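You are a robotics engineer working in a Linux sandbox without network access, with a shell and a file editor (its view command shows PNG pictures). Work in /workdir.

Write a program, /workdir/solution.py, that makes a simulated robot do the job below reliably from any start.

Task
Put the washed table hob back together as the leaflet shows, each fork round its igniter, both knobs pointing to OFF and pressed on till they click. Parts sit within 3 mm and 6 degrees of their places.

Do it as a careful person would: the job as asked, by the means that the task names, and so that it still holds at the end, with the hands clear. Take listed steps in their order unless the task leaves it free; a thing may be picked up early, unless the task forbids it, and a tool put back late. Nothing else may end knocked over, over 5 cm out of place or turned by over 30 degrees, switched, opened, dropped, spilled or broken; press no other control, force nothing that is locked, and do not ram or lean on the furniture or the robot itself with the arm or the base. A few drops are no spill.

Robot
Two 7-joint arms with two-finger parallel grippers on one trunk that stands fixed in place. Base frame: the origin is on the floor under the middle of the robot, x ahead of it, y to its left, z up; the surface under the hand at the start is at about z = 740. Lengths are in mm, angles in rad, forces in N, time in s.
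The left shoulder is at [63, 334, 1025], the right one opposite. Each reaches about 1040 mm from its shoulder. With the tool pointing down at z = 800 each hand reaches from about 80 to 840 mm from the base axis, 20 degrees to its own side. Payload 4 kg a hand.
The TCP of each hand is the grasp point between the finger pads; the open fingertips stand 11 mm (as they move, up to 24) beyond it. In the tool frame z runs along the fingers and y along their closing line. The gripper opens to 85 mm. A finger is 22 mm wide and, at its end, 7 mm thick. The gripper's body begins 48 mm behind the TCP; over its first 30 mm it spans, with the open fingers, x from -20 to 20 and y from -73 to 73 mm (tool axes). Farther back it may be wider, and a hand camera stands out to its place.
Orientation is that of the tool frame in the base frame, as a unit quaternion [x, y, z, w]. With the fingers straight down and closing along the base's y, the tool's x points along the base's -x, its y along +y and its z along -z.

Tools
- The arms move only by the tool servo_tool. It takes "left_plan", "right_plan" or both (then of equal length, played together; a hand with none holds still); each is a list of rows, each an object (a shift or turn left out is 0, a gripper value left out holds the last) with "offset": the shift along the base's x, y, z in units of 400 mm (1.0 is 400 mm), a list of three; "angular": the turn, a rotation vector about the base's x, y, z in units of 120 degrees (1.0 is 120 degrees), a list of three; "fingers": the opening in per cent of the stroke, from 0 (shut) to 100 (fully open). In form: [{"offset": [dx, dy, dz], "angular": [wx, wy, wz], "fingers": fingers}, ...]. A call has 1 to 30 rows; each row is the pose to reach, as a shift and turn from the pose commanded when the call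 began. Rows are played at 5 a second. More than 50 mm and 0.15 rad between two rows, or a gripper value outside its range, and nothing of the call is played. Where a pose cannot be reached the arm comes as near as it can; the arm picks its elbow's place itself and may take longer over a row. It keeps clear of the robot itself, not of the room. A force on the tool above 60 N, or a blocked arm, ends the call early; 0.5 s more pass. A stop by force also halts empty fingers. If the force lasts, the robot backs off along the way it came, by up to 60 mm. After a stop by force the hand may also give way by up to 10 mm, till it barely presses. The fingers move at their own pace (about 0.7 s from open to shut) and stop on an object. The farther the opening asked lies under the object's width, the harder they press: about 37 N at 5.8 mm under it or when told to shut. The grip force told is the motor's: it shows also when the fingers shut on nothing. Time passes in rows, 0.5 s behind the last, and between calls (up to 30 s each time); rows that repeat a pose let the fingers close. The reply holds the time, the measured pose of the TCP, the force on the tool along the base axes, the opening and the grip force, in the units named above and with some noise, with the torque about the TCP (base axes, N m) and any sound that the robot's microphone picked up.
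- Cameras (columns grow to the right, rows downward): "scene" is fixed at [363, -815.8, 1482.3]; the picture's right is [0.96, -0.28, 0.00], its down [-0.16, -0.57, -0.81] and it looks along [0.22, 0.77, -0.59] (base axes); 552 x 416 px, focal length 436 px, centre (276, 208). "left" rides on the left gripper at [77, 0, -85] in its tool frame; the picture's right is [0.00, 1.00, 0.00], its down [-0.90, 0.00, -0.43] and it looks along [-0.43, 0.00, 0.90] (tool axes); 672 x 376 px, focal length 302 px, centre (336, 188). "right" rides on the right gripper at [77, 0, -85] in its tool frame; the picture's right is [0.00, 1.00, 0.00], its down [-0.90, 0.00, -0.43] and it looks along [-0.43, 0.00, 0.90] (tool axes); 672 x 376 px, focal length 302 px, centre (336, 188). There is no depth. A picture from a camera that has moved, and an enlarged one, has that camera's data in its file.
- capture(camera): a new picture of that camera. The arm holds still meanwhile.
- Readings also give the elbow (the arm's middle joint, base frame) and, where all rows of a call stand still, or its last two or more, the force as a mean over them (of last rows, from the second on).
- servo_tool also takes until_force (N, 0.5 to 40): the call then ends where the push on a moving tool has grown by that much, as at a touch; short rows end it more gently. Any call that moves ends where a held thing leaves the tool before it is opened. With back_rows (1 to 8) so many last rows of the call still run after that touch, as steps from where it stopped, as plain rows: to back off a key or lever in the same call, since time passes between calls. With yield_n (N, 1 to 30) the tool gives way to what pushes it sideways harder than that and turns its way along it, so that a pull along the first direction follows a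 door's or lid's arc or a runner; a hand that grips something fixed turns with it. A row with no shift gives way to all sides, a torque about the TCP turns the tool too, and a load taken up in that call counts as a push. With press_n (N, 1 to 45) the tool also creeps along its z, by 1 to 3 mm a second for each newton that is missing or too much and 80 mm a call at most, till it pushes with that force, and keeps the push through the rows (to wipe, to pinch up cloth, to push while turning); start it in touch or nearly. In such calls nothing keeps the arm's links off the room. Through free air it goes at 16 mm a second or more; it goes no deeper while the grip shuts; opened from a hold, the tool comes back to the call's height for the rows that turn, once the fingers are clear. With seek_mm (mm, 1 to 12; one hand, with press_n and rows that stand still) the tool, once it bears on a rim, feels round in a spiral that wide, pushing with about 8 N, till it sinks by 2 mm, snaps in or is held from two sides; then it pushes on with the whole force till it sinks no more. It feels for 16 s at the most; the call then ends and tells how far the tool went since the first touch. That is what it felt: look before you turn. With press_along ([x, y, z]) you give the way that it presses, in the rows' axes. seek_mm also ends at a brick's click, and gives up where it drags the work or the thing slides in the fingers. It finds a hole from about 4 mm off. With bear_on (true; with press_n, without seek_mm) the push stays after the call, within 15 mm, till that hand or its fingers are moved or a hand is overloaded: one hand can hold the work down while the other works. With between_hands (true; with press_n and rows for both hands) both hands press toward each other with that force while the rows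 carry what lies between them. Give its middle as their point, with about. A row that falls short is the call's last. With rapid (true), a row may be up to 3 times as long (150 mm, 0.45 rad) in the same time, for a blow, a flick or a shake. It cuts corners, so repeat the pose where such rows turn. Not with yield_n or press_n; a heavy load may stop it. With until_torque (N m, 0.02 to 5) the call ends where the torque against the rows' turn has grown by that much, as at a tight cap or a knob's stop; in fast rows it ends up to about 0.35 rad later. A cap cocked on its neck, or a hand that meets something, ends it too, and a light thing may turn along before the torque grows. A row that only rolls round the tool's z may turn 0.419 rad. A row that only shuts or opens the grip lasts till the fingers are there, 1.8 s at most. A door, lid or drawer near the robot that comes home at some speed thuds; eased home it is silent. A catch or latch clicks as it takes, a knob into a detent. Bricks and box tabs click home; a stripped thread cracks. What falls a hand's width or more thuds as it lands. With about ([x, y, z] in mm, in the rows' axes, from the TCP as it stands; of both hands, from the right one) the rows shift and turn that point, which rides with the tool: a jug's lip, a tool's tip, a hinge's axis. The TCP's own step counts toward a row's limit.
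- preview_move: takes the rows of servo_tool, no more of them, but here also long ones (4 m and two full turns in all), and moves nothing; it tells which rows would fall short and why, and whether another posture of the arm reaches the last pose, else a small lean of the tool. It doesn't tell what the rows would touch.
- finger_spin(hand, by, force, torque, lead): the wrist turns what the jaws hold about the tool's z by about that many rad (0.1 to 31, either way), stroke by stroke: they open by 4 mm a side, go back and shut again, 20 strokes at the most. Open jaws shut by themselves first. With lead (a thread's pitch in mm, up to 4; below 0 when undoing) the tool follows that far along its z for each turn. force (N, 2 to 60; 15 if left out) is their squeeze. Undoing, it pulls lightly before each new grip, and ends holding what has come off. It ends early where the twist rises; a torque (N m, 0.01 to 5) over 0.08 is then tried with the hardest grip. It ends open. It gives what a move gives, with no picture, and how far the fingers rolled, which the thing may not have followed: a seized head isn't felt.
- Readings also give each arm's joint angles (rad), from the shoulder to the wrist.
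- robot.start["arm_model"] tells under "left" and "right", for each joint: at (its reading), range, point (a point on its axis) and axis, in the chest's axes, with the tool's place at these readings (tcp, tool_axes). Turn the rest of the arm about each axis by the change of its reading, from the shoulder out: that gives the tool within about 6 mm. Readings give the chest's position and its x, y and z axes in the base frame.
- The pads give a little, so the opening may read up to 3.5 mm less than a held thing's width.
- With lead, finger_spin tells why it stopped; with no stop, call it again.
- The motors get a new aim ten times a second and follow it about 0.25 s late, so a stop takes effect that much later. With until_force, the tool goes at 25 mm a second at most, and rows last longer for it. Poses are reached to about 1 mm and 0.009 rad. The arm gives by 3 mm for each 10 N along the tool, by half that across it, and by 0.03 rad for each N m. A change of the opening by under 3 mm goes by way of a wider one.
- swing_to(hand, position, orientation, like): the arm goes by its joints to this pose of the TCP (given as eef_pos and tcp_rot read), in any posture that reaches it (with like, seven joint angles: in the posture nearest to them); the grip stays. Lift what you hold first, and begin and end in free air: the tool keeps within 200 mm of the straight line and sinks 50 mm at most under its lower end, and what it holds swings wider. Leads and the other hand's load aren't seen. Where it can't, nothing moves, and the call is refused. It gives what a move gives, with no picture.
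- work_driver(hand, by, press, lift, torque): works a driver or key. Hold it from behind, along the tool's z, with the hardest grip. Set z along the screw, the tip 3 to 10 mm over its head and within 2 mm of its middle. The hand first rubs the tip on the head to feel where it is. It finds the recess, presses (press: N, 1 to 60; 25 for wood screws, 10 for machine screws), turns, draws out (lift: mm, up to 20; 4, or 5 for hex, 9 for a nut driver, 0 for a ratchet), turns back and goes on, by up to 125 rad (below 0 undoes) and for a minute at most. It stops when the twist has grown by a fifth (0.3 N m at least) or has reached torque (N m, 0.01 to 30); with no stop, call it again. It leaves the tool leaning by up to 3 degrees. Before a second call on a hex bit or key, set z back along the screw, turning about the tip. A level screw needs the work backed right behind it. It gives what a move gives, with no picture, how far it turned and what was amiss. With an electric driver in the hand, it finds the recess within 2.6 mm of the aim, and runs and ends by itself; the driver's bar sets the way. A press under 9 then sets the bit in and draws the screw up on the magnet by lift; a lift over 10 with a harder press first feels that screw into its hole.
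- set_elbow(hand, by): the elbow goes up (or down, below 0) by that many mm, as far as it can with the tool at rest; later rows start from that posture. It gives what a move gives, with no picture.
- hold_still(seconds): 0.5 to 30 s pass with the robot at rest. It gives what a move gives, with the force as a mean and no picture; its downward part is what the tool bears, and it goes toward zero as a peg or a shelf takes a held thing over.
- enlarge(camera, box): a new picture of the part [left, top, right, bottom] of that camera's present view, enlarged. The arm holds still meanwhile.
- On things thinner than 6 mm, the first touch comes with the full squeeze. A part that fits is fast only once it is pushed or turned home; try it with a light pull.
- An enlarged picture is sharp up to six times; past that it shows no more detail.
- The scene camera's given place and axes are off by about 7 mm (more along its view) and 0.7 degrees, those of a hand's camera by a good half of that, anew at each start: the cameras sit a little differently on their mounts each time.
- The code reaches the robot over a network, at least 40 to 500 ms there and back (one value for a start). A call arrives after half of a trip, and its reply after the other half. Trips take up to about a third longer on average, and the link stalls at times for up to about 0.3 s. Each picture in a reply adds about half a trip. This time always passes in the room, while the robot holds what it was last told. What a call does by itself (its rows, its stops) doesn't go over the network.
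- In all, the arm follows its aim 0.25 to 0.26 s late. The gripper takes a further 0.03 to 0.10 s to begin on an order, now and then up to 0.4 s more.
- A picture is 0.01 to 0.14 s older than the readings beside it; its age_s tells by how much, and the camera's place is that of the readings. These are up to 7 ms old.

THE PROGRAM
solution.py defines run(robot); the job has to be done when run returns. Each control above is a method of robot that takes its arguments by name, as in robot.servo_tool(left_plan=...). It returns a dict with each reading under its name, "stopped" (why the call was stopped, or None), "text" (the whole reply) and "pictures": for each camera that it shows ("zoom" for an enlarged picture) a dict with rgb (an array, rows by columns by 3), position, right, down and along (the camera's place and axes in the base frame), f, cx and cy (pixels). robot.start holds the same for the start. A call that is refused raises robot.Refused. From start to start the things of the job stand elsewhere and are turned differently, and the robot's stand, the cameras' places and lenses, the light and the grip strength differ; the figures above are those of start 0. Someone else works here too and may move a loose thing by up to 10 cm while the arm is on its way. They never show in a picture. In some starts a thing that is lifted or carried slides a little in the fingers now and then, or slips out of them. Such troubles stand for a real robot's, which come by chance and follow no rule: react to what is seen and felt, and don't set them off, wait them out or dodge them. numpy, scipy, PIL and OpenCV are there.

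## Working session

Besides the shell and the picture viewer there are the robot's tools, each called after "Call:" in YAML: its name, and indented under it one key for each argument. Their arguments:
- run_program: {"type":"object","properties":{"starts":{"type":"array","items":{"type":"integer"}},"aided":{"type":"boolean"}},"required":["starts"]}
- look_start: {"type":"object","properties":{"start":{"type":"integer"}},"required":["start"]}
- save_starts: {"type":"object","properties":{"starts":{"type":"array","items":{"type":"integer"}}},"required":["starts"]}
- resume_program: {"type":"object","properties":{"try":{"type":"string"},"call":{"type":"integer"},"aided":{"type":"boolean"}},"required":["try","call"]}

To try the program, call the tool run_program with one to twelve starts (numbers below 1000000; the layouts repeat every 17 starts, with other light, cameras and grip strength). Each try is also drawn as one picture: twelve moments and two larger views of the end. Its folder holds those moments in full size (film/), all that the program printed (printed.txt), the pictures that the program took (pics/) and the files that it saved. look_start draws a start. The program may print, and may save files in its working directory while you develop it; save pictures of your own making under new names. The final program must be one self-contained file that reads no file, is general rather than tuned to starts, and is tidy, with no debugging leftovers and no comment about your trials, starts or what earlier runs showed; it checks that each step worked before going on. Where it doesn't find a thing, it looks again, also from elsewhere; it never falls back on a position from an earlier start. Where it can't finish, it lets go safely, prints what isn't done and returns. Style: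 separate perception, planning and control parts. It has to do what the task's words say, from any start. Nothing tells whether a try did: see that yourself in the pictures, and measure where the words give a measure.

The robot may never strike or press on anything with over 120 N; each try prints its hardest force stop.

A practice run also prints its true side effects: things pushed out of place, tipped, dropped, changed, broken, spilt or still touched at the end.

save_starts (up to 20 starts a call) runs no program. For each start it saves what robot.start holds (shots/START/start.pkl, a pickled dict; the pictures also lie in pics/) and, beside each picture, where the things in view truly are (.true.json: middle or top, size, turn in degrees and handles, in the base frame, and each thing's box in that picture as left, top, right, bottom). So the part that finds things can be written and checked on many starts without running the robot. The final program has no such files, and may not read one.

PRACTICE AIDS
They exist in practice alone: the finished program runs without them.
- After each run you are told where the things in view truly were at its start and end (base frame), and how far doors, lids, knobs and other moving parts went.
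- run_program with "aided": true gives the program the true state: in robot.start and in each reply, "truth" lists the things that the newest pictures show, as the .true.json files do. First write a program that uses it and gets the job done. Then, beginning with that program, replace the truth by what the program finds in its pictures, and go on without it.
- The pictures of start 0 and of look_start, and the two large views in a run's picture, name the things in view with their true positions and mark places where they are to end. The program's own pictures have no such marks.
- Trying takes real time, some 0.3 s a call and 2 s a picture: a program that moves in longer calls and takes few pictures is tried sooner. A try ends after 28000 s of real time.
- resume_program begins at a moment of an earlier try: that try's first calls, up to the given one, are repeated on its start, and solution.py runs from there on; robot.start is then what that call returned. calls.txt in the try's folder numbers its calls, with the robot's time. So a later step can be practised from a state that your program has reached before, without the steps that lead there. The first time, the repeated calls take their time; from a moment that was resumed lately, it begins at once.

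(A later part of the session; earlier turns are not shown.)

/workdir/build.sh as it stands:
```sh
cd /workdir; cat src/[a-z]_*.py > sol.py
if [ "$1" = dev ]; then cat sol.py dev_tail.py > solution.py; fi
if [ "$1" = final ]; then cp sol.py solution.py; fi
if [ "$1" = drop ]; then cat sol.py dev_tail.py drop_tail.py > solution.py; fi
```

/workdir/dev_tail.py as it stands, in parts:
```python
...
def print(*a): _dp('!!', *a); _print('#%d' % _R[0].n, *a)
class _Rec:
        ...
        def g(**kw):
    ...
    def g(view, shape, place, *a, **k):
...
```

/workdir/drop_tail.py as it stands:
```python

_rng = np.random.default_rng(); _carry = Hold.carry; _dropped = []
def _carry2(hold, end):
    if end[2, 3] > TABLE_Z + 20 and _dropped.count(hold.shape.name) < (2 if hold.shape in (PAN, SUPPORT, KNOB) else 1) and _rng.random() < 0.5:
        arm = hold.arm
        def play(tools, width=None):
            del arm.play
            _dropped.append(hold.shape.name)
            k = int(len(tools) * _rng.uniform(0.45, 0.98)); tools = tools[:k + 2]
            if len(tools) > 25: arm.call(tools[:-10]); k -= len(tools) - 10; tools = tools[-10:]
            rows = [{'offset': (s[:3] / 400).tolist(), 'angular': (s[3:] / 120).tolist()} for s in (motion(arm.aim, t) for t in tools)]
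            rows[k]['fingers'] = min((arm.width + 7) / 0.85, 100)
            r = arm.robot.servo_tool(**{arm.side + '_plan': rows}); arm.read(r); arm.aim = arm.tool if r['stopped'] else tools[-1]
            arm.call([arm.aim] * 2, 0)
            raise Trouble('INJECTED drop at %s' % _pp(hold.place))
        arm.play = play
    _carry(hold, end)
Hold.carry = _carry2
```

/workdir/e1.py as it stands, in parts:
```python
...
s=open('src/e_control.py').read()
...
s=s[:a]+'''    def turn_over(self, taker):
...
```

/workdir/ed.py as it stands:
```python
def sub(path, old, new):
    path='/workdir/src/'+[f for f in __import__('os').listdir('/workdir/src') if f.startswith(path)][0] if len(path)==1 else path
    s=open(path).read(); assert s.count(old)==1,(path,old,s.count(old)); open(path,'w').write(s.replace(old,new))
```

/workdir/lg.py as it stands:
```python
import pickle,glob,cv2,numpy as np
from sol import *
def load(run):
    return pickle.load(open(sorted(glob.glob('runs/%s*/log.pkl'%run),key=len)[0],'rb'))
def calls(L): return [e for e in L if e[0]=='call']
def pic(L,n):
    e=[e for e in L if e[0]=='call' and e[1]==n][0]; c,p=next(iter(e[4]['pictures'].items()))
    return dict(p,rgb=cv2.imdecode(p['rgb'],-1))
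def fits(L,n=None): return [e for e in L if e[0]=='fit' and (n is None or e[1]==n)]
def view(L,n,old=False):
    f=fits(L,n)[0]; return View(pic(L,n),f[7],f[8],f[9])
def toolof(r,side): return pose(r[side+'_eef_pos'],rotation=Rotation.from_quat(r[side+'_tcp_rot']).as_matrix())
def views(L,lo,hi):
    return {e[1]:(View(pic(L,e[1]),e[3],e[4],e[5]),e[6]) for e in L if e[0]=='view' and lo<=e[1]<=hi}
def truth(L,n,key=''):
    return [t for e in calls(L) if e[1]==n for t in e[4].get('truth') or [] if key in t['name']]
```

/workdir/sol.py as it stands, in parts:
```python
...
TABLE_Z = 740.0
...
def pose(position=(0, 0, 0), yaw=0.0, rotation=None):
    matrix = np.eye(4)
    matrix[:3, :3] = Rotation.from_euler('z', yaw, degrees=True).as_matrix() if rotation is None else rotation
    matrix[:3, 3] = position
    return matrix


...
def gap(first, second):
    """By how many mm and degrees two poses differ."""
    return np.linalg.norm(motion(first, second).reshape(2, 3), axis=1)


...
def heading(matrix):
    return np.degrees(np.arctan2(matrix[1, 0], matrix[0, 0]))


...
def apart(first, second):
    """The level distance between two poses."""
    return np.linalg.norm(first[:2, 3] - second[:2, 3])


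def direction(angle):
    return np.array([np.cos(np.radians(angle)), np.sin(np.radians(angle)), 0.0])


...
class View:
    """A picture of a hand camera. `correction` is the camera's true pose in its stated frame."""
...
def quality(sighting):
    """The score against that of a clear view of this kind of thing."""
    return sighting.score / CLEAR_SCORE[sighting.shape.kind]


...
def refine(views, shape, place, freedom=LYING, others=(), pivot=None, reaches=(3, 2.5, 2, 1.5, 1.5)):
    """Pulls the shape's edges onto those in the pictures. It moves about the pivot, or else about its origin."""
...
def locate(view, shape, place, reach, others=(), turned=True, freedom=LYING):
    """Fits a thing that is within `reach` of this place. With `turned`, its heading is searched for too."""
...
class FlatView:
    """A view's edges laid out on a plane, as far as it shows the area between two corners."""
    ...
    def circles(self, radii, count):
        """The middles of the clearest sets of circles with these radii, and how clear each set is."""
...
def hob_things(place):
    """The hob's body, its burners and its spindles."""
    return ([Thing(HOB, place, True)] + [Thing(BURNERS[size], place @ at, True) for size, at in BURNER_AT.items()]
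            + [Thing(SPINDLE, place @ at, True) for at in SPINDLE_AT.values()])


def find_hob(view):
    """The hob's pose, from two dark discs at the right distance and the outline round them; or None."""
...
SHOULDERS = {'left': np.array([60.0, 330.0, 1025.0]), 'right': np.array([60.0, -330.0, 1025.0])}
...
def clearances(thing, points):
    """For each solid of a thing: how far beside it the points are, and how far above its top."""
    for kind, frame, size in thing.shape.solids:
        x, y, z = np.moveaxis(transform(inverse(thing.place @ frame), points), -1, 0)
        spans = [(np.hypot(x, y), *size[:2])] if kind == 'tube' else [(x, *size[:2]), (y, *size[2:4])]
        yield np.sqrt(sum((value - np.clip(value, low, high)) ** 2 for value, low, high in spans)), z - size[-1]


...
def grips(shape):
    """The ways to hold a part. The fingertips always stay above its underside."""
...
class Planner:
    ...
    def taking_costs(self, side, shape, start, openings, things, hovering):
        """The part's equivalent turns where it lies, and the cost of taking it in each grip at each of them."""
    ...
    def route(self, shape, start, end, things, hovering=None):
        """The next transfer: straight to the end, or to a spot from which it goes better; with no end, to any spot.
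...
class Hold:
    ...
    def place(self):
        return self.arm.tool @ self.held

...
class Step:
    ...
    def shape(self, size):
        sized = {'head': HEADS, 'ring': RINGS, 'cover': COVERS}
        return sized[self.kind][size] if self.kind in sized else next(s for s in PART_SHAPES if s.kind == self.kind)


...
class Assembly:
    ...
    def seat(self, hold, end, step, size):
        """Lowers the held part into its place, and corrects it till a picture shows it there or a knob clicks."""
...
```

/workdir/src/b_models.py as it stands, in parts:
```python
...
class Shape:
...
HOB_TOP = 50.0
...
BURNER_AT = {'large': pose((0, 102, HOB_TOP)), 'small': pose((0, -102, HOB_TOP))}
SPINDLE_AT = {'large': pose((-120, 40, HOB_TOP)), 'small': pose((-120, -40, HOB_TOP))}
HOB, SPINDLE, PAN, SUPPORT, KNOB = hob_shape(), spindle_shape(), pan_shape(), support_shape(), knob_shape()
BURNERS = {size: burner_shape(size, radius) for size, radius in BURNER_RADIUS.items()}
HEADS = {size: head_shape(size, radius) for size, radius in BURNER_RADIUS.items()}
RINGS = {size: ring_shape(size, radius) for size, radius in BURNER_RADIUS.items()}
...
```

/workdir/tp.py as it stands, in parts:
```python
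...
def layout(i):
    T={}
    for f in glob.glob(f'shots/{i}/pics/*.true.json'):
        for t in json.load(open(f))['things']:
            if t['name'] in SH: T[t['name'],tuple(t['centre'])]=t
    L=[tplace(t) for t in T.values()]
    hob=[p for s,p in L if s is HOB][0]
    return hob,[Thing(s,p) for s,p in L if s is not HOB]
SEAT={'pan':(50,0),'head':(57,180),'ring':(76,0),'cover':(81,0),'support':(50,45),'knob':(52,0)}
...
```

```bash
cd /workdir && for r in 56 58 59 60 61; do echo == $r; grep -h -B3 -A1 "^!! \(drip pan\|pan support\)" runs/031_start$r/dev.txt | cut -c1-170; done; echo; grep -n "head" runs/031_start61/dev.txt | grep -v overturned | cut -c1-170; grep -n "calib" runs/031_start61/dev.txt; sed -n '/#1[01][0-9] /p' runs/031_start61/dev.txt | grep "lower\|took\|sight"
```

```text
== 56
   => inspect small flame cover True
   #167 confirm    locate   pan support       q0.91 c0.71 d[0.3 -0.3 0.0] r[0.0 0.0 -0.4] (699.0 533.9 740.0 h3.4 t0.0)
312s pan support left last=True cost 0.9 lean -0 from az19 d624 tw-15 to az-8 d586 tw-35
!! pan support: the fingers are 0.0 mm apart instead of 6.6
!!    search pan support (695.7 534.9 740.0 h4.0 t0.0)
== 58
!!    search pan support (718.7 633.8 740.0 h-26.9 t0.0)
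   #41 confirm    locate   drip pan          q0.99 c0.87 d[-0.0 0.5 0.0] r[0.0 0.0 0.0] (466.6 638.3 740.0 h0.0 t0.0)
105s drip pan left last=True cost 0.1 lean -0 from az28 d486 tw-13 to az-10 d617 tw-21
!! drip pan: the fingers are 0.0 mm apart instead of 4.2
!!    search drip pan (472.5 689.2 740.0 h0.0 t0.0)
== 59
   => inspect drip pan True
   #54 confirm    locate   drip pan          q1.21 c0.81 d[-2.0 -0.6 0.0] r[0.0 0.0 -0.0] (436.6 -258.1 740.0 h-0.0 t0.0)
124s drip pan right last=True cost 0.3 lean -0 from az-1 d377 tw1 to az28 d780 tw-36
!! drip pan: the fingers are 0.1 mm apart instead of 4.2
!!    search drip pan (446.8 -193.2 740.0 h-0.0 t0.0)
== 60
   => inspect drip pan True
   #55 confirm    locate   drip pan          q1.19 c0.89 d[-0.0 0.2 0.0] r[0.0 0.0 -0.0] (559.5 -247.7 740.0 h-0.0 t0.0)
111s drip pan right last=True cost 0.1 lean -0 from az0 d479 tw-15 to az23 d710 tw-37
!! drip pan: the fingers met something on the way down
!!    search drip pan (482.5 -294.1 740.0 h0.0 t0.0)
== 61
   => inspect drip pan True
   #70 confirm    locate   drip pan          q1.22 c0.86 d[0.1 0.5 0.0] r[0.0 0.0 -0.0] (416.1 -246.7 740.0 h-0.0 t0.0)
142s drip pan right last=True cost 0.2 lean -0 from az1 d377 tw14 to az27 d693 tw-16
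!! drip pan: the fingers are 0.0 mm apart instead of 4.2
!!    search drip pan (415.9 -246.3 740.0 h-0.0 t0.0)

3:!!    search large burner head (319.7 350.8 740.0 h-121.1 t0.0)
41:   #104 confirm    locate   large burner head q1.05 c1.00 d[0.6 0.1 0.0] r[0.0 0.0 -6.5] (320.4 350.9 740.0 h-127.5 t0.0)
43:198s large burner head left last=True cost 2.0 lean -10 from az5 d263 tw47 to az-5 d617 tw2
45:   #110 watch      fit_held large burner head q0.86 c0.91 d[0.4 0.2 0.4] r[-0.3 0.7 0.0] (644.3 275.6 831.3 h176.6 t0.6)
48:   #113 watch      fit_held large burner head q0.96 c0.92 d[-2.6 -0.1 -0.1] r[0.8 -13.4 4.5] (669.4 274.5 803.5 h172.1 t13.6)
51:   #117 watch      fit_held large burner head q0.76 c0.92 d[-0.3 -0.0 0.2] r[0.2 0.4 -0.3] (673.0 273.8 797.2 h176.9 t0.4)
53:   #120 inspect    locate   large burner head q0.99 c1.00 d[0.4 0.2 0.0] r[0.0 0.0 -0.0] (673.4 273.8 797.0 h176.8 t0.0)
54:   #120 inspect    refine   large burner head q0.99 c1.00 d[0.2 0.0 0.0] r[0.0 -0.6 0.0] (673.6 273.8 797.0 h176.9 t0.6)
57:   => inspect large burner head True
58:   #125 confirm    locate   small burner head q0.99 c1.00 d[0.3 0.0 0.0] r[0.0 0.0 -0.4] (524.6 -90.8 740.0 h-38.7 t0.0)
60:233s small burner head right last=True cost 1.5 lean 10 from az27 d524 tw114 to az34 d719 tw-37
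62:   #131 watch      fit_held small burner head q0.77 c0.92 d[-0.1 -0.1 0.5] r[-0.0 0.4 -0.5] (631.4 72.5 831.5 h177.3 t0.5)
65:   #134 watch      fit_held small burner head q0.97 c0.90 d[-1.1 -0.4 -2.1] r[-0.7 -10.7 8.5] (658.3 70.5 806.2 h168.1 t10.9)
68:   #138 watch      fit_held small burner head q0.83 c0.90 d[0.1 -0.0 -0.5] r[-0.0 -0.4 0.3] (660.0 71.0 799.4 h176.2 t0.2)
70:   #141 inspect    locate   small burner head q0.96 c1.00 d[-0.9 -0.2 0.0] r[0.0 0.0 -0.3] (659.1 70.8 797.0 h175.8 t0.0)
71:   #141 inspect    refine   small burner head q1.02 c1.00 d[0.7 0.0 2.1] r[-0.0 -1.0 -0.1] (659.8 70.9 799.1 h175.7 t1.0)
74:   => inspect small burner head True
88:   #160 inspect    locate   large burner head q0.99 c1.00 d[-0.1 -0.0 0.0] r[0.0 0.0 -0.7] (673.3 273.8 797.0 h176.2 t0.0)
89:   #160 inspect    refine   large burner head q0.92 c1.00 d[-0.2 -0.1 0.4] r[-0.2 0.9 -0.1] (673.1 273.7 797.4 h176.0 t0.9)
92:   => inspect large burner head True
98:   #164 inspect    locate   small burner head q0.94 c1.00 d[0.3 -0.3 0.0] r[0.0 0.0 -0.1] (659.3 70.6 797.0 h175.7 t0.0)
99:   #164 inspect    refine   small burner head q0.97 c1.00 d[-0.2 -0.0 -0.0] r[-0.4 -0.6 0.0] (659.2 70.6 797.0 h175.7 t0.7)
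102:   => inspect small burner head True
109:   #172 sight_base locate   large burner head q0.85 c0.77 d[-0.1 -0.1 0.0] r[0.0 0.0 -0.1] (673.1 273.7 797.0 h176.1 t0.0)
123:   #186 sight_base locate   small burner head q0.91 c0.85 d[-0.1 0.2 0.0] r[0.0 0.0 -0.2] (659.2 70.8 797.0 h175.4 t0.0)
1:55s calib right [-1.7  4.   5.7] [-0.02 -0.04  0.28] (665.8 171.9 740.0 h-3.5 t0.0)
2:81s calib left [1.7 1.4 3. ] [0.17 0.09 0.33] (666.1 172.1 740.0 h-3.5 t0.0)
   #108 took w58.0 F[0.2, 0.6, -0.9]
   #110 sight_base locate   large burner      q0.78 c0.90 d[0.3 0.1 0.0] r[0.0 0.0 0.0] (672.5 274.1 790.0 h-3.5 t0.0)
   #112 lower short 6.0 off [-0.5  0.3] F[1.0, 0.2, 0.4]
   #116 lower short 0.4 off [ 0.9 -0.4] F[-0.2, 0.5, 0.2]
```

```bash
cd /workdir && for f in t1[0-9].py t2[0-7].py tp.py tk.py; do echo "== $f: $(head -c 260 $f | tr '\n' ' ')"; done; ls shots | tr '\n' ' '; ls shots/0 shots/0/pics 2>/dev/null
```

```text
== t10.py: from tv import * import time C=pickle.load(open('data/cal.pkl','rb')) for st in (1,2,5,8,10,16):     D,T=pickle.load(open(f'runs/016_start{st}/survey.pkl','rb'))     truth=[tplace(t) for t in T if t['name'] in SH]; hobT=[p for s,p in truth if s is HOB][0]     
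== t11.py: from tv import * D,T=pickle.load(open(f'runs/016_start8/survey.pkl','rb')) truth=[tplace(t) for t in T if t['name'] in SH]; hobT=[p for s,p in truth if s is HOB][0] s,p=[a for a in truth if a[0].name=='large burner head'][0] ims=[] tab=table_colour(mk(D[2][2])
== t12.py: from tv import * import cProfile,pstats D,T=pickle.load(open(f'runs/016_start8/survey.pkl','rb')) truth=[tplace(t) for t in T if t['name'] in SH]; hobT=[p for s,p in truth if s is HOB][0] tab=table_colour(mk(D[2][2])) def go():   for i in (0,2,3,8):     v=mk(D
== t13.py: """survey detection statistics: true and false scores per kind""" from lg import * from tv import * import collections,sys,sol from multiprocessing import Pool def survey_views(run):     if run.startswith('016'):         D,T=pickle.load(open(f'runs/{run}/surve
== t14.py: import pickle,numpy as np,collections from sol import * R=pickle.load(open('data/t13.pkl','rb')); SH={s.name:s for s in PART_SHAPES} CS=dict(CLEAR_SCORE) import sys for a in sys.argv[1:]: k,v=a.split('='); CS[k]=float(v) G=collections.defaultdict(list) for row
== t15.py: from ds import * from tv import draw import mont np.set_printoptions(suppress=True,precision=2) for d in samples(['023_start9'],['head'],['inspect']):     if d['n']!=99: continue     v,s=d['view'],d['shape']     for turned in (False,True):         f=locate(v,s
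== t16.py: from lg import * from tv import * import time np.set_printoptions(suppress=True,precision=2) L=load('024_start17'); V=list(views(L,165,176).values()); shape=HEADS['small'] hob=pose((745.6,139.7,740),-4.2); others=hob_things(hob)+[Thing(PAN,hob@BURNER_AT[s]) fo
== t17.py: """tracking error per kind of call: replays the aim""" from lg import * import sys,collections np.set_printoptions(suppress=True,precision=2,linewidth=200) S=collections.defaultdict(list) for path in sorted(glob.glob('runs/02[34]*/log.pkl')):     if 'start17' 
== t18.py: from lg import * import sys,collections np.set_printoptions(suppress=True,precision=1,linewidth=200,sign=' ') L=load(sys.argv[1]); st=L[0][1]; aim={h:toolof(st,h) for h in ('left','right')}; seen=set() for _,n,name,kw,r in calls(L):     if name!='servo_tool': 
== t19.py: from lg import * import sys,collections np.set_printoptions(suppress=True,precision=1,linewidth=250,sign=' ') for path in sorted(glob.glob('runs/02[34]*/log.pkl')):   L=pickle.load(open(path,'rb')); st=L[0][1]; aim={h:toolof(st,h) for h in ('left','right')}; E
== t20.py: from lg import * import sys,collections np.set_printoptions(suppress=True,precision=2,linewidth=250,sign=' ') S=collections.defaultdict(list); J=collections.defaultdict(list); C=collections.defaultdict(list) for path in [p for r in sys.argv[1:] for p in sorted
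== t21.py: from lg import * import sys,collections np.set_printoptions(suppress=True,precision=1,linewidth=250,sign=' ') SH={s.name:s for s in PART_SHAPES}; D=collections.defaultdict(list) for path in [p for r in sys.argv[1:] for p in sorted(glob.glob('runs/%s*/log.pkl'%
== t22.py: from lg import * import mont ims=[] for run,ns,key in (('026_start4',(486,488,490),'knob'),('026_start7',(343,345,347),'large flame cover')):     L=load(run)     for n in ns:         T=truth(L,n,key); v=views(L,n,n)[n][0]         for t in T: print(run,n,{k:x f
== t23.py: from lg import * import sys,re,os for d in sorted(glob.glob('runs/*')):     if not re.match(sys.argv[1],d[5:]) or not os.path.exists(d+'/log.pkl'): continue     ev=[(int(m.group(1)),m.group(2),m.group(3)) for m in re.finditer(r'#(\d+) ([a-z ]+): (stopped in ro
== t24.py: from lg import * import sys np.set_printoptions(suppress=True,precision=1) def trace(run):     L=load(run); aim={s:toolof(L[0][1],s) for s in ('left','right')}; out=[]     for _,n,name,kw,r in calls(L):         for s in aim:             if name=='swing_to' and
== t25.py: from t24 import * import re,os for d in sorted(glob.glob('runs/*')):     if not re.match(sys.argv[1],d[5:]) or not os.path.exists(d+'/log.pkl'): continue     T=trace(d[5:])     for s in ('left','right'):         seg=[]; out=[]         for n,side,m,st,k,t,F in 
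== t26.py: from lg import * import sys,re,os np.set_printoptions(suppress=True,precision=2) def trace(L,mode):     aim={s:toolof(L[0][1],s) for s in ('left','right')}; out=[]; last=dict(L[0][1]); first={}     for _,n,name,kw,r in calls(L):         last.update(r)         
== t27.py: from lg import * import time L=load('026_start11') f=[e for e in L if e[0]=='fallen'][-1] SH={s.name:s for s in [*PART_SHAPES,HOB,SPINDLE,*BURNERS.values()]} things=[Thing(SH[n],p) for n,p in f[4] if n!='small burner head'] hob=things[0].place seat=hob@BURNER_
== tp.py: from tv import * import json,glob,time,sys def layout(i):     T={}     for f in glob.glob(f'shots/{i}/pics/*.true.json'):         for t in json.load(open(f))['things']:             if t['name'] in SH: T[t['name'],tuple(t['centre'])]=t     L=[tplace(t) for t in
== tk.py: from lg import * import sys np.set_printoptions(suppress=True,linewidth=200) for i in range(17):     s=pickle.load(open(f'shots/{i}/start.pkl','rb')); print(i,*[np.degrees(s[h+'_joint angles']).round(0) for h in ('left','right')]) for path in sorted(glob.glob(
0 1 10 11 12 13 14 15 16 2 3 4 5 6 7 8 9 shots/0:
pics
start.pkl

shots/0/pics:
000_left.json
000_left.png
000_left.true.json
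000_right.json
000_right.png
000_right.true.json
000_scene.json
000_scene.png
000_scene.true.json
```

```bash
cd /workdir && cat tp.py; cat > t34.py <<'E'
from tp import layout
from tv import *
np.set_printoptions(suppress=True,precision=0,linewidth=200)
for i in range(17):
    L=layout(i)
    print(i,L if not isinstance(L,list) else [(s.kind[:3],*np.int32(p[:2,3]).tolist(),int(heading(p))) for s,p in L if s.kind in ('fixture','pan','support')])
E

```

```text
from tv import *
import json,glob,time,sys
def layout(i):
    T={}
    for f in glob.glob(f'shots/{i}/pics/*.true.json'):
        for t in json.load(open(f))['things']:
            if t['name'] in SH: T[t['name'],tuple(t['centre'])]=t
    L=[tplace(t) for t in T.values()]
    hob=[p for s,p in L if s is HOB][0]
    return hob,[Thing(s,p) for s,p in L if s is not HOB]
SEAT={'pan':(50,0),'head':(57,180),'ring':(76,0),'cover':(81,0),'support':(50,45),'knob':(52,0)}
if __name__=='__main__':
  for i in range(17):
    hob,parts=layout(i); things=hob_things(hob)+parts; P=Planner(); t0=time.time(); out=f'{i:2d} n={len(parts)} '
    for kind,(z,turn) in SEAT.items():
        for size in ('large','small'):
            at=hob@(SPINDLE_AT if kind=='knob' else BURNER_AT)[size]; seat=pose(np.r_[at[:2,3],740+z],heading(hob)+turn)
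            c=[t for t in parts if not t.fixed and t.shape.kind==kind and (size in t.shape.name or kind in('pan','support','knob'))]
            if not c: out+=' ?'; continue
            t=min(c,key=lambda t:apart(t.place,seat)) if kind=='knob' else max(c,key=lambda t:t.place[1,3]*np.sign(seat[1,3]-hob[1,3]))
            oth=[o for o in things if o is not t]
            tr,last=P.route(t.shape,t.place,seat,oth)
            if tr is None: out+=' |NONE'
            else:
                a=pose((0,0,25))@tr.start@tr.grip.holding; b=pose((0,0,26))@tr.end@tr.grip.holding
                pts=np.vstack([hand_points(tr.grip.width),transform(inverse(tr.grip.holding),underside_points(t.shape))])
                path=np.array(air_path(tr.side,a,polar(tr.side,a)[3],b,pts,oth,812,36)); m=posture_cost(tr.side,path,0).max()
                out+=' |%s%s%s%4.1f%s'%('' if last else '*',tr.side[0],'%4.0f>%4.0f'%(polar(tr.side,a)[3],polar(tr.side,b)[3]) if kind=='pan' else '',tr.cost,'!%.0f'%m if m>4 else '')
            t.place=seat; t.fixed=True
    print(out,' %.1fs'%(time.time()-t0))
```

```bash
cd /workdir && cat > t34.py <<'E'
"""planner on varied layouts"""
from tp import layout,SEAT
from tv import *
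import sys,time
from multiprocessing import Pool
def rad(t): return max(t.shape.radius,40 if t.shape.kind=='head' else 0)
def one(k):
    rng=np.random.default_rng(k); hob,parts=layout(k%17)
    sh=pose(np.r_[rng.uniform(-25,25),rng.uniform(-40,40),0])
    hob=sh@hob@pose((-17.7,0,0))@pose(yaw=rng.uniform(-4,4)+180*(rng.random()<.25))@pose((17.7,0,0))
    small=[t for t in parts if t.shape.radius<50]; places=[t.place for t in small]
    for t,j in zip(small,rng.permutation(len(small))): t.place=places[j]
    for t in parts: t.place=sh@t.place@pose(yaw=rng.uniform(0,360))
    H=hob_things(hob)
    def room(t): return min([apart(t.place,o.place)-rad(t)-rad(o) for o in parts if o is not t]+[next(clearances(H[0],t.place[:3,3]))[0]-rad(t)])
    for t in parts:
        p=t.place
        for s in range(200):
            if room(t)>15: break
            t.place=pose(np.r_[rng.normal(0,5+s/4,2),0])@p
    t=parts[rng.integers(len(parts))]; p=t.place
    for s in range(100):
        t.place=pose(rng.uniform(50,100)*direction(rng.uniform(0,360)))@p
        if room(t)>10 and t.place[0,3]>260+rad(t): break
    else: t.place=p
    things=H+parts; P=Planner(); out=[]
    for kind,(z,turn) in SEAT.items():
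        for size in ('large','small'):
            at=hob@(SPINDLE_AT if kind=='knob' else BURNER_AT)[size]; seat=pose(np.r_[at[:2,3],740+z],heading(hob)+turn)
            c=[t for t in parts if not t.fixed and t.shape.kind==kind and (size in t.shape.name or kind in('pan','support','knob'))]
            if not c: continue
            t=min(c,key=lambda t:apart(t.place,seat)) if kind=='knob' else max(c,key=lambda t:t.place[1,3]*np.sign(seat[1,3]-hob[1,3]))
            tr,last=P.route(t.shape,t.place,seat,[o for o in things if o is not t])
            if tr is None or not last or tr.cost>8: out.append('%s %s %s at %s seat %s h%.0f'%(kind,size,'NONE' if tr is None else ('%.0f'%tr.cost+'*'*(not last)),np.int32(t.place[:2,3]),np.int32(seat[:2,3]),heading(hob)))
            t.place=seat; t.fixed=True
    return k,out
if __name__=='__main__':
    for i in range(17):
        h,ps=layout(i); print(i,np.int32(h[:2,3]),int(heading(h)),[np.int32(t.place[:2,3]).tolist() for t in ps if t.shape.radius>50])
    with Pool(2) as p:
        for k,out in p.imap(one,range(int(sys.argv[1]))):
            if out: print(k,out,flush=True)
E
OMP_NUM_THREADS=1 OPENBLAS_NUM_THREADS=1 timeout 550 python t34.py 102
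```

```text
0 [745 139] -4 [[565, 579], [826, 529], [432, -181], [846, -251]]
1 [700  33] 172 [[520, 468], [755, 436], [473, -303], [805, -372]]
2 [724 101] -5 [[484, 552], [787, 485], [490, -344], [728, -296]]
3 [719 163] 2 [[497, 605], [776, 566], [496, -313], [858, -200]]
4 [725  69] 0 [[490, 479], [757, 534], [442, -299], [760, -292]]
5 [680 118] 3 [[479, 490], [699, 534], [405, -320], [763, -323]]
6 [651  92] -4 [[518, 514], [702, 434], [380, -194], [833, -260]]
7 [710 198] -1 [[467, 638], [719, 634], [444, -139], [844, -194]]
8 [748 223] 7 [[449, 652], [755, 624], [438, -258], [698, -174]]
9 [730 133] 1 [[509, 616], [805, 561], [560, -248], [821, -192]]
10 [665 171] -4 [[398, 614], [592, 612], [417, -247], [712, -231]]
11 [703  89] -5 [[399, 514], [665, 444], [498, -309], [761, -265]]
12 [730  66] 6 [[448, 525], [756, 420], [467, -318], [723, -308]]
13 [735  50] 6 [[502, 556], [813, 404], [457, -404], [823, -323]]
14 [640  76] -177 [[454, 437], [742, 406], [385, -354], [715, -297]]
15 [713 109] 4 [[547, 543], [791, 469], [451, -280], [805, -253]]
16 [704 267] 2 [[530, 669], [747, 715], [527, -232], [878, -123]]
0 ['knob large 0* at [511 255] seat [830  69] h172', 'knob small 0* at [506 384] seat [841 148] h172']
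1 ['knob small 0* at [390 295] seat [826  87] h169']
12 ['knob large 10 at [468 265] seat [805  67] h-176']
16 ['knob small 4* at [828 525] seat [587 223] h-1']
21 ['knob large 10 at [493 169] seat [825  40] h-178']
37 ['knob large 1* at [615 420] seat [610 218] h-1']
47 ['knob large 8 at [513 -92] seat [835  39] h-174', 'knob small 11 at [ 400 -151] seat [827 119] h-174']
50 ['support small NONE at [892 -96] seat [723 192] h2']
51 ['knob large 0* at [ 715 -163] seat [847  75] h174', 'knob small 0* at [526 258] seat [856 154] h174']
55 ['knob large 0* at [ 608 -154] seat [825  54] h178', 'knob small 0* at [425 180] seat [828 134] h178']
56 ['head large 0* at [ 743 -197] seat [679 182] h7']
67 ['knob small 30 at [820 501] seat [581 193] h2']
79 ['knob small 8 at [430 330] seat [810  93] h178']
84 ['knob small 3* at [836 563] seat [599 251] h4']
86 ['knob large 11 at [ 481 -163] seat [820 -47] h173', 'knob small 0* at [439  54] seat [830  32] h173']
87 ['knob large 0* at [397 293] seat [614 178] h-8']
89 ['knob large 1* at [ 595 -162] seat [815  53] h-178']
90 ['head large 0* at [ 725 -144] seat [668 235] h3']
100 ['knob large 8 at [356 272] seat [816  79] h-178']
```

```bash
cd /workdir && cat > t35.py <<'E'
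from tp import layout
from tv import *
np.set_printoptions(suppress=True,precision=1,linewidth=200)
hob,parts=layout(16); H=hob_things(hob); P=Planner()
for xy in ((878,-123),(892,-96),(910,-123),(930,-123),(960,-123),(846,-251),(920,-251),(946,-251)):
    row=[]
    for yaw in range(0,90,10):
        st=pose((*xy,740),yaw); G=grips(SUPPORT)
        t,c=P.taking_costs('right',SUPPORT,st,np.full(len(G),28.6),H,None)
        row.append((c.min(1)+[g.cost for g in G]).min())
    print(xy,round(np.hypot(xy[0]-60,xy[1]+330)),np.array(row))
E
python t35.py
```

```text
(878, -123) 844 [2.2 2.  2.  2.3 3.2 4.2 6.4 3.8 3.2]
(892, -96) 864 [3.2 3.2 3.2 3.2 3.9 5.2 inf 5.7 4.2]
(910, -123) 875 [3.5 3.2 3.2 3.8 4.7 7.9 inf 6.4 4.6]
(930, -123) 894 [4.6 4.6 4.6 4.7 6.9 inf inf inf 5.8]
(960, -123) 923 [8.6 7.  7.4 inf inf inf inf inf inf]
(846, -251) 790 [0.6 0.6 0.7 1.2 1.2 2.1 1.3 1.2 0.8]
(920, -251) 864 [3.2 3.2 3.2 3.9 5.3 inf 5.4 4.  3.2]
(946, -251) 890 [4.5 4.5 4.6 5.6 inf inf inf 5.6 4.6]
```

```bash
cd /workdir && python - <<'E'
from ed import sub
sub('d', "for lean in (*leans, 25, 30)]\n    if shape is KNOB.reverse", "for lean in (*leans, 25, 30, 37, 45)]\n    if shape is KNOB.reverse")
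E
sh build.sh; python t35.py; cat > t36.py <<'E'
"""where on the table can each kind be taken?"""
from tv import *
np.set_printoptions(suppress=True,precision=1,linewidth=250)
P=Planner(); xs=range(280,1001,60); ys=range(760,-521,-80)
for s in (PAN,HEADS['large'],RINGS['large'],KNOB,SUPPORT):
    G=grips(s); print(s.name,' '*3,*['%4d'%x for x in xs])
    for y in ys:
        row=[]
        for x in xs:
            w=[]
            for yaw in (np.arange(0,s.period,s.period/6) if s.period>45 else [0]):
                w.append(min((P.taking_costs(side,s,pose((x,y,740),yaw),np.full(len(G),40),[],None)[1].min(1)+[g.cost for g in G]).min() for side in SHOULDERS))
            row.append('   -' if np.isinf(w).all() else '  ?%d'%np.isinf(w).sum() if np.isinf(w).any() else '%4.0f'%max(w))
        print(' '*(len(s.name)-1),'%4d'%y,*row)
E
timeout 500 python t36.py
```

```text
(878, -123) 844 [2.2 2.  2.  2.3 3.2 4.2 6.4 3.8 3.2]
(892, -96) 864 [3.2 3.2 3.2 3.2 3.9 5.2 8.7 5.7 4.2]
(910, -123) 875 [ 3.5  3.2  3.2  3.8  4.7  7.1 10.3  6.4  4.6]
(930, -123) 894 [ 4.6  4.6  4.6  4.7  6.9  9.1 12.9  7.7  5.8]
(960, -123) 923 [ 7.   7.   7.   7.   9.3 13.5  inf 11.   7.8]
(846, -251) 790 [0.6 0.6 0.7 1.2 1.2 2.1 1.3 1.2 0.8]
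(920, -251) 864 [3.2 3.2 3.2 3.9 5.3 8.9 5.4 4.  3.2]
(946, -251) 890 [ 4.5  4.5  4.6  5.6  7.7 13.3  7.7  5.6  4.6]
drip pan      280  340  400  460  520  580  640  700  760  820  880  940 1000
         760    0    0    0    0    0    0    0    0    0    0    -    -    -
         680    0    0    0    0    0    0    0    0    0    0    0    -    -
         600    0    0    0    0    0    0    0    0    0    0    0    -    -
         520    0    0    0    0    0    0    0    0    0    0    0    1    -
         440    0    0    0    0    0    0    0    0    0    0    0    0    -
         360    0    0    0    0    0    0    0    0    0    0    0    0    -
         280    0    0    0    0    0    0    0    0    0    0    0    0    -
         200    0    0    0    0    0    0    0    0    0    0    0    0    -
         120    0    0    0    0    0    0    0    0    0    0    0    2    -
          40    0    0    0    0    0    0    0    0    0    0    0    -    -
         -40    0    0    0    0    0    0    0    0    0    0    0    -    -
        -120    0    0    0    0    0    0    0    0    0    0    0    2    -
        -200    0    0    0    0    0    0    0    0    0    0    0    0    -
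        -280    0    0    0    0    0    0    0    0    0    0    0    0    -
        -360    0    0    0    0    0    0    0    0    0    0    0    0    -
        -440    0    0    0    0    0    0    0    0    0    0    0    0    -
        -520    0    0    0    0    0    0    0    0    0    0    0    1    -
large burner head      280  340  400  460  520  580  640  700  760  820  880  940 1000
                  760    4    4    3    3    3    3    3    3   ?2    -    -    -    -
                  680    0    0    0    0    0    0    0    2    6    -    -    -    -
                  600    0    0    0    0    0    0    0    0    2    7    -    -    -
                  520    1    0    0    0    0    0    0    0    1    3    -    -    -
                  440    2    0    0    0    0    0    0    0    0    2   ?2    -    -
                  360    3    1    0    0    0    0    0    0    0    2    6    -    -
                  280    2    1    0    0    0    0    0    0    0    2    7    -    -
                  200    1    0    0    0    0    0    0    0    1    3   ?2    -    -
                  120    0    0    0    0    0    0    0    0    1    3    -    -    -
                   40    0    0    0    0    0    0    0    1    2   ?2    -    -    -
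                  -40    0    0    0    0    0    0    0    1    2   ?2    -    -    -
                 -120    0    0    0    0    0    0    0    0    1    3    -    -    -
                 -200    1    0    0    0    0    0    0    0    1    3   ?2    -    -
                 -280    2    1    0    0    0    0    0    0    0    2    7    -    -
                 -360    3    1    0    0    0    0    0    0    0    2    6    -    -
                 -440    2    0    0    0    0    0    0    0    0    2   ?2    -    -
                 -520    1    0    0    0    0    0    0    0    1    3    -    -    -
large flame ring      280  340  400  460  520  580  640  700  760  820  880  940 1000
                 760    2    1    1    1    1    1    1    2    5    -    -    -    -
                 680    0    0    0    0    0    0    0    1    2    -    -    -    -
                 600    0    0    0    0    0    0    0    0    1    2    -    -    -
                 520    0    0    0    0    0    0    0    0    0    2    -    -    -
                 440    4    0    0    0    0    0    0    0    0    1    5    -    -
                 360    5    1    0    0    0    0    0    0    0    1    4    -    -
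                 280    2    1    0    0    0    0    0    0    0    1    4    -    -
                 200    0    0    0    0    0    0    0    0    0    1    6    -    -
                 120    0    0    0    0    0    0    0    0    1    2    -    -    -
                  40    0    0    0    0    0    0    0    0    1    3    -    -    -
                 -40    0    0    0    0    0    0    0    0    1    3    -    -    -
                -120    0    0    0    0    0    0    0    0    1    2    -    -    -
                -200    0    0    0    0    0    0    0    0    0    1    6    -    -
                -280    2    1    0    0    0    0    0    0    0    1    4    -    -
                -360    5    1    0    0    0    0    0    0    0    1    4    -    -
                -440    4    0    0    0    0    0    0    0    0    1    5    -    -
                -520    0    0    0    0    0    0    0    0    0    2    -    -    -
hob knob      280  340  400  460  520  580  640  700  760  820  880  940 1000
         760   27   26   26   26   26   26   26   28   ?4    -    -    -    -
         680    0    0    0    0    0    0    0   26   26   ?2    -    -    -
         600    0    0    0    0    0    0    0    0   26   ?2   ?4    -    -
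         520    0    0    0    0    0    0    0    0    3   27   ?4    -    -
         440    4    0    0    0    0    0    0    0    1   26   ?4    -    -
         360    4    0    0    0    0    0    0    0    0    5   ?4   ?4    -
         280    2    0    0    0    0    0    0    0    0    5   ?4   ?4    -
         200    1    0    0    0    0    0    0    0    1   26   ?4    -    -
         120    0    0    0    0    0    0    0    0    5   27   ?4    -    -
          40    0    0    0    0    0    0    0    1    3    7   ?4    -    -
         -40    0    0    0    0    0    0    0    1    3    7   ?4    -    -
        -120    0    0    0    0    0    0    0    0    5   27   ?4    -    -
        -200    1    0    0    0    0    0    0    0    1   26   ?4    -    -
        -280    2    0    0    0    0    0    0    0    0    5   ?4   ?4    -
        -360    4    0    0    0    0    0    0    0    0    5   ?4   ?4    -
        -440    4    0    0    0    0    0    0    0    1   26   ?4    -    -
        -520    0    0    0    0    0    0    0    0    3   27   ?4    -    -
pan support      280  340  400  460  520  580  640  700  760  820  880  940 1000
            760    1    1    1    1    1    1    2    4   13   ?1   ?2   ?3    -
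            680    0    0    0    0    0    0    0    0    2    8   14   ?2   ?5
            600    0    0    0    0    0    0    0    0    1    2    7   ?1   ?3
            520    1    0    0    0    0    0    0    0    0    2    6   13   ?2
            440    1    0    0    0    0    0    0    0    0    1    3    9   ?2
            360    3    1    0    0    0    0    0    0    0    1    4   11   ?1
            280    1    1    0    0    0    0    0    0    0    1    3   10   ?1
            200    0    0    0    0    0    0    0    0    0    1    4    9   ?2
            120    0    0    0    0    0    0    0    0    0    2    7   11   ?3
             40    0    0    0    0    0    0    0    0    1    2    5   10   ?3
            -40    0    0    0    0    0    0    0    0    1    2    5   10   ?3
           -120    0    0    0    0    0    0    0    0    0    2    7   11   ?3
           -200    0    0    0    0    0    0    0    0    0    1    4    9   ?2
           -280    1    1    0    0    0    0    0    0    0    1    3   10   ?1
           -360    3    1    0    0    0    0    0    0    0    1    4   11   ?1
           -440    1    0    0    0    0    0    0    0    0    1    3    9   ?2
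           -520    1    0    0    0    0    0    0    0    0    2    6   13   ?2
```

```bash
cd /workdir && python - <<'E'
import json
d=json.load(open('shots/3/pics/000_scene.true.json')); print({k:v for k,v in d.items() if k!='things'}); print(*d['things'][:3],sep='\n')
E
cat > t37.py <<'E'
"""who was moved by the other person: jumps in the truth of things far from being held"""
from lg import *
import os
for d in sorted(glob.glob('runs/*')):
    if not os.path.exists(d+'/log.pkl'): continue
    L=load(d[5:]); C=calls(L); prev=None; hob=[]
    for e in C:
        T=e[4].get('truth')
        if not T: continue
        hob+=[(*t['centre'],t['yaw']) for t in T if t['name']=='table hob']
    if hob: print(d,np.ptp(hob,axis=0))
E
python t37.py; grep -h "confirm.* q0\.[0-4]" runs/*/dev.txt | grep -v overturned | wc -l
```

```text
{'time_s': 0.0}
{'name': 'table hob', 'centre': [702.0, 163.0, 780.0], 'size': [400.0, 270.0, 80.0], 'yaw': -88.0, 'tilt': 0, 'foot_top_z': [740.0, 820.0], 'box': [195, 83, 346, 210]}
{'name': 'drip pan', 'centre': [497.0, 605.0, 745.0], 'size': [155.0, 155.0, 10.0], 'yaw': 104.0, 'tilt': 0, 'foot_top_z': [740.0, 750.0], 'box': [99, 103, 139, 146]}
{'name': 'large burner head', 'centre': [420.0, 450.0, 751.0], 'size': [58.0, 69.0, 23.0], 'yaw': 118.0, 'tilt': 0, 'foot_top_z': [740.0, 763.0], 'box': [136, 161, 155, 178]}
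runs/017_start6 [0. 0. 0. 0.]
runs/018_start0 [0. 0. 0. 0.]
runs/018_start1 [0. 0. 0. 0.]
runs/018_start12 [0. 0. 0. 0.]
runs/018_start3 [0. 0. 0. 0.]
runs/020_start1 [0. 1. 0. 0.]
runs/020_start12 [0. 0. 0. 0.]
runs/020_start3 [0. 0. 0. 0.]
runs/020_start6 [0. 0. 0. 0.]
runs/023_start12 [0. 0. 0. 0.]
runs/023_start14 [0. 0. 0. 0.]
runs/023_start16 [0. 0. 0. 0.]
runs/023_start9 [0. 0. 0. 0.]
runs/024_start17 [0. 0. 0. 0.]
runs/024_start18 [0. 0. 0. 0.]
runs/024_start19 [0. 1. 0. 0.]
runs/024_start21 [0. 0. 0. 0.]
runs/024_start24 [0. 0. 0. 0.]
runs/024_start28 [0. 0. 0. 0.]
runs/024_start30 [0. 0. 0. 0.]
runs/024_start32 [0. 0. 0. 0.]
runs/026_start17 [0. 0. 0. 0.]
runs/026_start7 [0. 0. 0. 0.]
runs/027_start34 [0. 0. 0. 0.]
runs/027_start35 [0. 0. 0. 0.]
runs/027_start37 [0. 0. 0. 0.]
runs/027_start39 [0. 0. 0. 0.]
runs/027_start42 [0. 0. 0. 0.]
runs/027_start47 [0. 0. 0. 0.]
runs/027_start48 [0. 0. 0. 0.]
runs/027_start50 [0. 0. 0. 0.]
runs/028_start37 [0. 0. 0. 0.]
runs/028_start39 [0. 0. 0. 0.]
runs/029_start39 [0. 0. 0. 0.]
runs/030_start37 [0. 0. 0. 0.]
runs/030_start39 [0. 0. 0. 0.]
runs/030_start42 [0. 0. 0. 0.]
11
```

```bash
cd /workdir && cat > t38.py <<'E'
"""find_hob on the views of the reviews and searches"""
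from lg import *
import os,re,sys
np.set_printoptions(suppress=True,precision=1,linewidth=200)
for d in sorted(glob.glob('runs/031*')):
    L=load(d[5:]); F=fits(L); hob=[p for n,p in F[0][10] if n=='table hob'][0]
    hob=[p for f in F for n,p in f[10] if n=='table hob'][-1]
    V=views(L,F[0][1],9999); out=[]
    for n,(v,t) in V.items():
        if v.eye[2]>1050:
            f=find_hob(v); out.append('-' if f is None else '%.1f/%.1f'%tuple(gap(f,hob)))
    print(d,*out)
E
python t38.py
```

```text
runs/031_start51 - 0.4/0.0 - 0.5/0.0 0.2/0.1 1.4/0.4 0.2/0.3 0.7/0.2
runs/031_start52 1.2/0.3 - 0.6/0.2 1.4/0.5 1.0/0.1 - 0.5/0.3 1.4/0.5 0.5/0.2 1.1/0.5 - 0.8/0.2 -
runs/031_start53 - - 0.9/0.1 - 0.4/0.1 0.6/0.2 - 0.6/0.1 -
runs/031_start54 0.9/0.2 0.7/0.0 - 0.4/0.0 0.3/0.1 - 0.3/0.1 26.9/1.8
runs/031_start55 - - 1.1/0.1 - 0.2/0.2 - 0.2/0.3 0.1/0.8
runs/031_start56 - - 0.5/0.3 0.7/0.1 0.4/0.4 0.1/0.0 0.6/0.1 0.8/0.1 - 0.2/0.0 0.7/0.3 - 0.3/0.0 -
runs/031_start57 - 0.9/0.4 5.4/3.0 - 0.6/0.2 - 0.9/0.4 - 191.9/179.6 - - 1.2/0.3 5.5/2.9 - 0.5/0.2 1.5/0.4 - 0.4/0.4 29.7/1.9
runs/031_start58 - 1.4/0.2 0.6/0.0 - 0.1/0.1 0.9/0.4 - 0.2/0.0 -
runs/031_start59 - 0.5/0.2 0.1/0.0 - 1.1/0.4 - - 0.6/0.0 0.1/0.1 - 0.3/0.0 1.3/0.1
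runs/031_start60 - 0.8/0.1 0.9/0.0 1.0/0.1 - - 0.2/0.1 0.6/0.5 - 0.2/0.1 -
runs/031_start61 - 0.2/0.2 0.5/0.1 - 1.2/0.2 0.5/0.0 1.3/0.0 0.7/0.3 0.8/0.2 4.6/2.4 - 0.7/0.3 0.4/0.3 1.7/0.1 0.0/0.3 -
runs/031_start62 195.6/177.5 - 0.6/0.3 - 0.4/0.3 - 0.7/0.2 -
```

```bash
cd /workdir && cat > t39.py <<'E'
"""find_hob's hypotheses in the overviews"""
from lg import *
import os,re,sys
np.set_printoptions(suppress=True,precision=1,linewidth=200)
whole = Shape('hob with burners', 'fixture', 250, 80, 360, ((), 0), HOB.solids, [HOB.edges] + [
        BURNERS[size].edges + np.r_[at[:3, 3], 0, 0, 0, 0] for size, at in BURNER_AT.items()])
def hyp(view):
    discs, fits = FlatView(view, pose((0, 0, TABLE_Z + HOB_TOP + 3))).circles((41,), 6)[0][:, :2], []
    for large, small in itertools.permutations(discs, 2):
        if abs(np.linalg.norm(large - small) - 204) < 14:
            yaw = np.degrees(np.arctan2(*(large - small)[::-1])) - 90
            place = pose(np.r_[(large + small) / 2, TABLE_Z], yaw)
            body = refine([view], HOB, place, reaches=(8, 6, 4, 3, 2))
            if apart(body.place, place) < 10:
                fits.append((body.score, refine([view], whole, place)))
    return fits
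for d in sorted(glob.glob('runs/031*')+glob.glob('runs/027*')+glob.glob('runs/023*')):
    L=load(d[5:]); F=fits(L); hob=[p for f in F for n,p in f[10] if n=='table hob'][-1]
    V=list(views(L,0,9999).values())[:4]; out=[]
    for v,t in V:
        H=hyp(v); good=[h for h in H if gap(h[1].place,hob)[0]<15 and gap(h[1].place,hob)[1]<5]; bad=[h for h in H if h not in good]
        f=lambda H:'%.2f/%.2f c%.2f'%(lambda h:(h[0],h[1].score,h[1].cover))(max(H,key=lambda h:h[0])) if H else '       -       '
        out.append(f(good)+' x '+f(bad)[:9])
    print(d[5:].ljust(11),' | '.join(out))
E
python t39.py
```

```text
023_start12        -        x        -  | 0.82/0.74 c0.74 x 0.35/0.58 |        -        x        -  | 0.53/0.69 c0.96 x 0.34/0.53
023_start14        -        x 0.04/0.15 | 0.69/0.66 c0.72 x 0.29/0.47 |        -        x 0.06/0.17 | 0.62/0.64 c0.95 x 0.26/0.50
023_start16        -        x        -  | 0.58/0.70 c0.99 x 0.19/0.52 |        -        x        -  |        -        x        - 
023_start9         -        x 0.02/0.17 | 0.57/0.46 c0.96 x 0.32/0.41 |        -        x        -  | 0.59/0.70 c0.64 x 0.35/0.55
027_start34        -        x        -  | 0.66/0.62 c0.96 x 0.31/0.50 |        -        x        -  | 0.59/0.56 c0.63 x 0.35/0.49
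027_start35        -        x        -  |        -        x 0.06/0.12 |        -        x 0.07/0.14 | 0.35/0.56 c0.98 x 0.13/0.48
027_start37        -        x        -  | 0.72/0.79 c0.97 x 0.28/0.55 |        -        x        -  |        -        x        - 
027_start39        -        x 0.07/0.10 | 0.66/0.47 c0.92 x 0.31/0.42 |        -        x        -  | 0.73/0.68 c0.76 x 0.21/0.46
027_start42        -        x        -  | 0.66/0.77 c1.00 x 0.23/0.57 |        -        x        -  |        -        x        - 
027_start47        -        x        -  | 0.68/0.73 c0.64 x 0.33/0.59 |        -        x        -  | 0.81/0.76 c0.96 x 0.29/0.56
027_start48        -        x        -  | 0.80/0.75 c0.64 x 0.29/0.56 |        -        x        -  | 0.80/0.68 c0.95 x 0.19/0.51
027_start50        -        x        -  | 0.63/0.73 c0.99 x 0.32/0.53 |        -        x        -  |        -        x        - 
031_start51        -        x        -  | 0.80/0.68 c0.96 x 0.32/0.55 |        -        x        -  | 0.86/0.76 c0.68 x 0.33/0.57
031_start52        -        x        -  |        -        x 0.13/0.16 |        -        x        -  | 0.58/0.74 c0.99 x 0.26/0.54
031_start53        -        x 0.11/0.16 | 0.60/0.65 c0.89 x 0.33/0.48 |        -        x        -  | 0.59/0.50 c0.81 x 0.31/0.43
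031_start54        -        x        -  | 0.66/0.69 c0.98 x 0.23/0.52 |        -        x        -  |        -        x        - 
031_start55        -        x 0.06/0.11 | 0.71/0.77 c0.67 x 0.35/0.62 |        -        x 0.06/0.14 | 0.66/0.76 c0.96 x 0.35/0.58
031_start56        -        x 0.07/0.11 | 0.63/0.50 c0.94 x 0.27/0.41 |        -        x        -  | 0.67/0.80 c0.74 x 0.27/0.56
031_start57        -        x        -  | 0.71/0.70 c0.77 x 0.25/0.49 |        -        x 0.04/0.09 | 0.69/0.66 c0.86 x 0.29/0.47
031_start58        -        x        -  | 0.46/0.46 c0.99 x 0.23/0.39 |        -        x 0.07/0.06 |        -        x        - 
031_start59        -        x        -  | 0.45/0.59 c1.00 x 0.23/0.46 |        -        x        -  |        -        x        - 
031_start60        -        x 0.04/0.16 | 0.57/0.55 c0.96 x 0.33/0.43 |        -        x        -  | 0.59/0.77 c0.67 x 0.35/0.60
031_start61        -        x 0.12/0.15 | 0.58/0.72 c0.98 x 0.46/0.52 |        -        x        -  |        -        x 0.17/0.45
031_start62        -        x 0.05/0.12 | 0.63/0.64 c0.81 x 0.28/0.48 |        -        x        -  | 0.64/0.75 c0.92 x 0.29/0.53
```

```bash
cd /workdir && cat > t40.py <<'E'
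"""orientation evidence in the calibration views"""
from lg import *
np.set_printoptions(suppress=True,precision=2,linewidth=200)
def evidence(views,place,which):
    T=hob_things(place); fits=[locate(v,t.shape,t.place,2,T[:1],turned=False) for v in views for t in T[which]]
    q=[quality(f) for f in fits if f.cover>0.6]; return np.mean(q),len(q)
for d in sorted(glob.glob('runs/031*')+glob.glob('runs/027*')):
    L=load(d[5:]); F=fits(L); hob=[p for f in F for n,p in f[10] if n=='table hob'][-1]
    E=[e for e in L if e[0]=='view']; corr={e[2]:e[5] for e in E}; out=[]
    for lo in (4,8):
        V=[View(pic(L,e[1]),e[3],e[4],corr[e[2]]) for e in E[lo:lo+4]]
        out.append(' '.join('%.2f(%d) x %.2f'%(*evidence(V,hob,w),evidence(V,hob@pose(yaw=180),w)[0]) for w in (slice(1,3),slice(3,5))))
    print(d[5:].ljust(11),' | '.join(out))
E
python t40.py 2>/dev/null
```

```text
027_start34 1.19(1) x 0.74 0.92(4) x 0.31 | 1.10(4) x 0.79 0.86(6) x 0.25
027_start35 1.18(1) x 0.82 0.83(2) x 0.09 | 1.10(2) x 0.74 nan(0) x 0.07
027_start37 1.12(2) x 0.75 0.79(4) x 0.11 | 1.19(4) x 0.85 0.96(5) x 0.12
027_start39 1.18(1) x 0.74 0.83(6) x 0.18 | 1.18(4) x 0.82 0.97(5) x nan
027_start42 1.17(2) x 0.78 0.93(3) x nan | 1.20(4) x 0.85 0.97(5) x nan
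027_start47 1.09(3) x 0.79 0.81(6) x 0.28 | 1.11(3) x 0.71 0.88(4) x 0.06
027_start48 1.18(1) x 0.82 0.77(1) x 0.07 | 1.13(3) x 0.78 0.76(1) x 0.08
027_start50 1.18(2) x 0.80 0.92(2) x nan | 1.15(4) x 0.83 0.89(5) x 0.18
031_start51 1.18(1) x 0.74 0.97(5) x 0.37 | 1.07(4) x 0.78 0.78(6) x 0.23
031_start52 1.15(3) x 0.86 0.84(1) x 0.09 | 1.19(2) x 0.80 0.91(1) x 0.08
031_start53 1.16(1) x 0.71 0.84(5) x 0.19 | 1.18(4) x 0.83 1.01(5) x nan
031_start54 1.17(2) x 0.77 0.94(4) x 0.12 | 1.14(4) x 0.82 0.87(5) x 0.06
031_start55 1.16(3) x 0.76 0.99(5) x 0.28 | 1.16(4) x 0.82 0.97(5) x 0.05
031_start56 1.16(1) x 0.72 0.97(6) x 0.20 | 1.09(4) x 0.77 0.85(4) x nan
031_start57 1.17(2) x 0.80 0.95(6) x 0.14 | 1.18(3) x 0.85 1.01(5) x nan
031_start58 1.11(2) x 0.71 0.82(4) x nan | 1.18(4) x 0.85 0.98(5) x 0.06
031_start59 1.14(2) x 0.74 0.97(3) x nan | 1.17(4) x 0.83 0.92(5) x 0.13
031_start60 1.18(3) x 0.87 1.01(5) x 0.22 | 1.10(4) x 0.78 0.87(5) x nan
031_start61 1.15(2) x 0.77 0.93(4) x 0.16 | 1.07(4) x 0.77 0.81(5) x 0.11
031_start62 1.19(1) x 0.73 0.90(6) x 0.12 | 1.15(4) x 0.80 0.89(5) x nan
```

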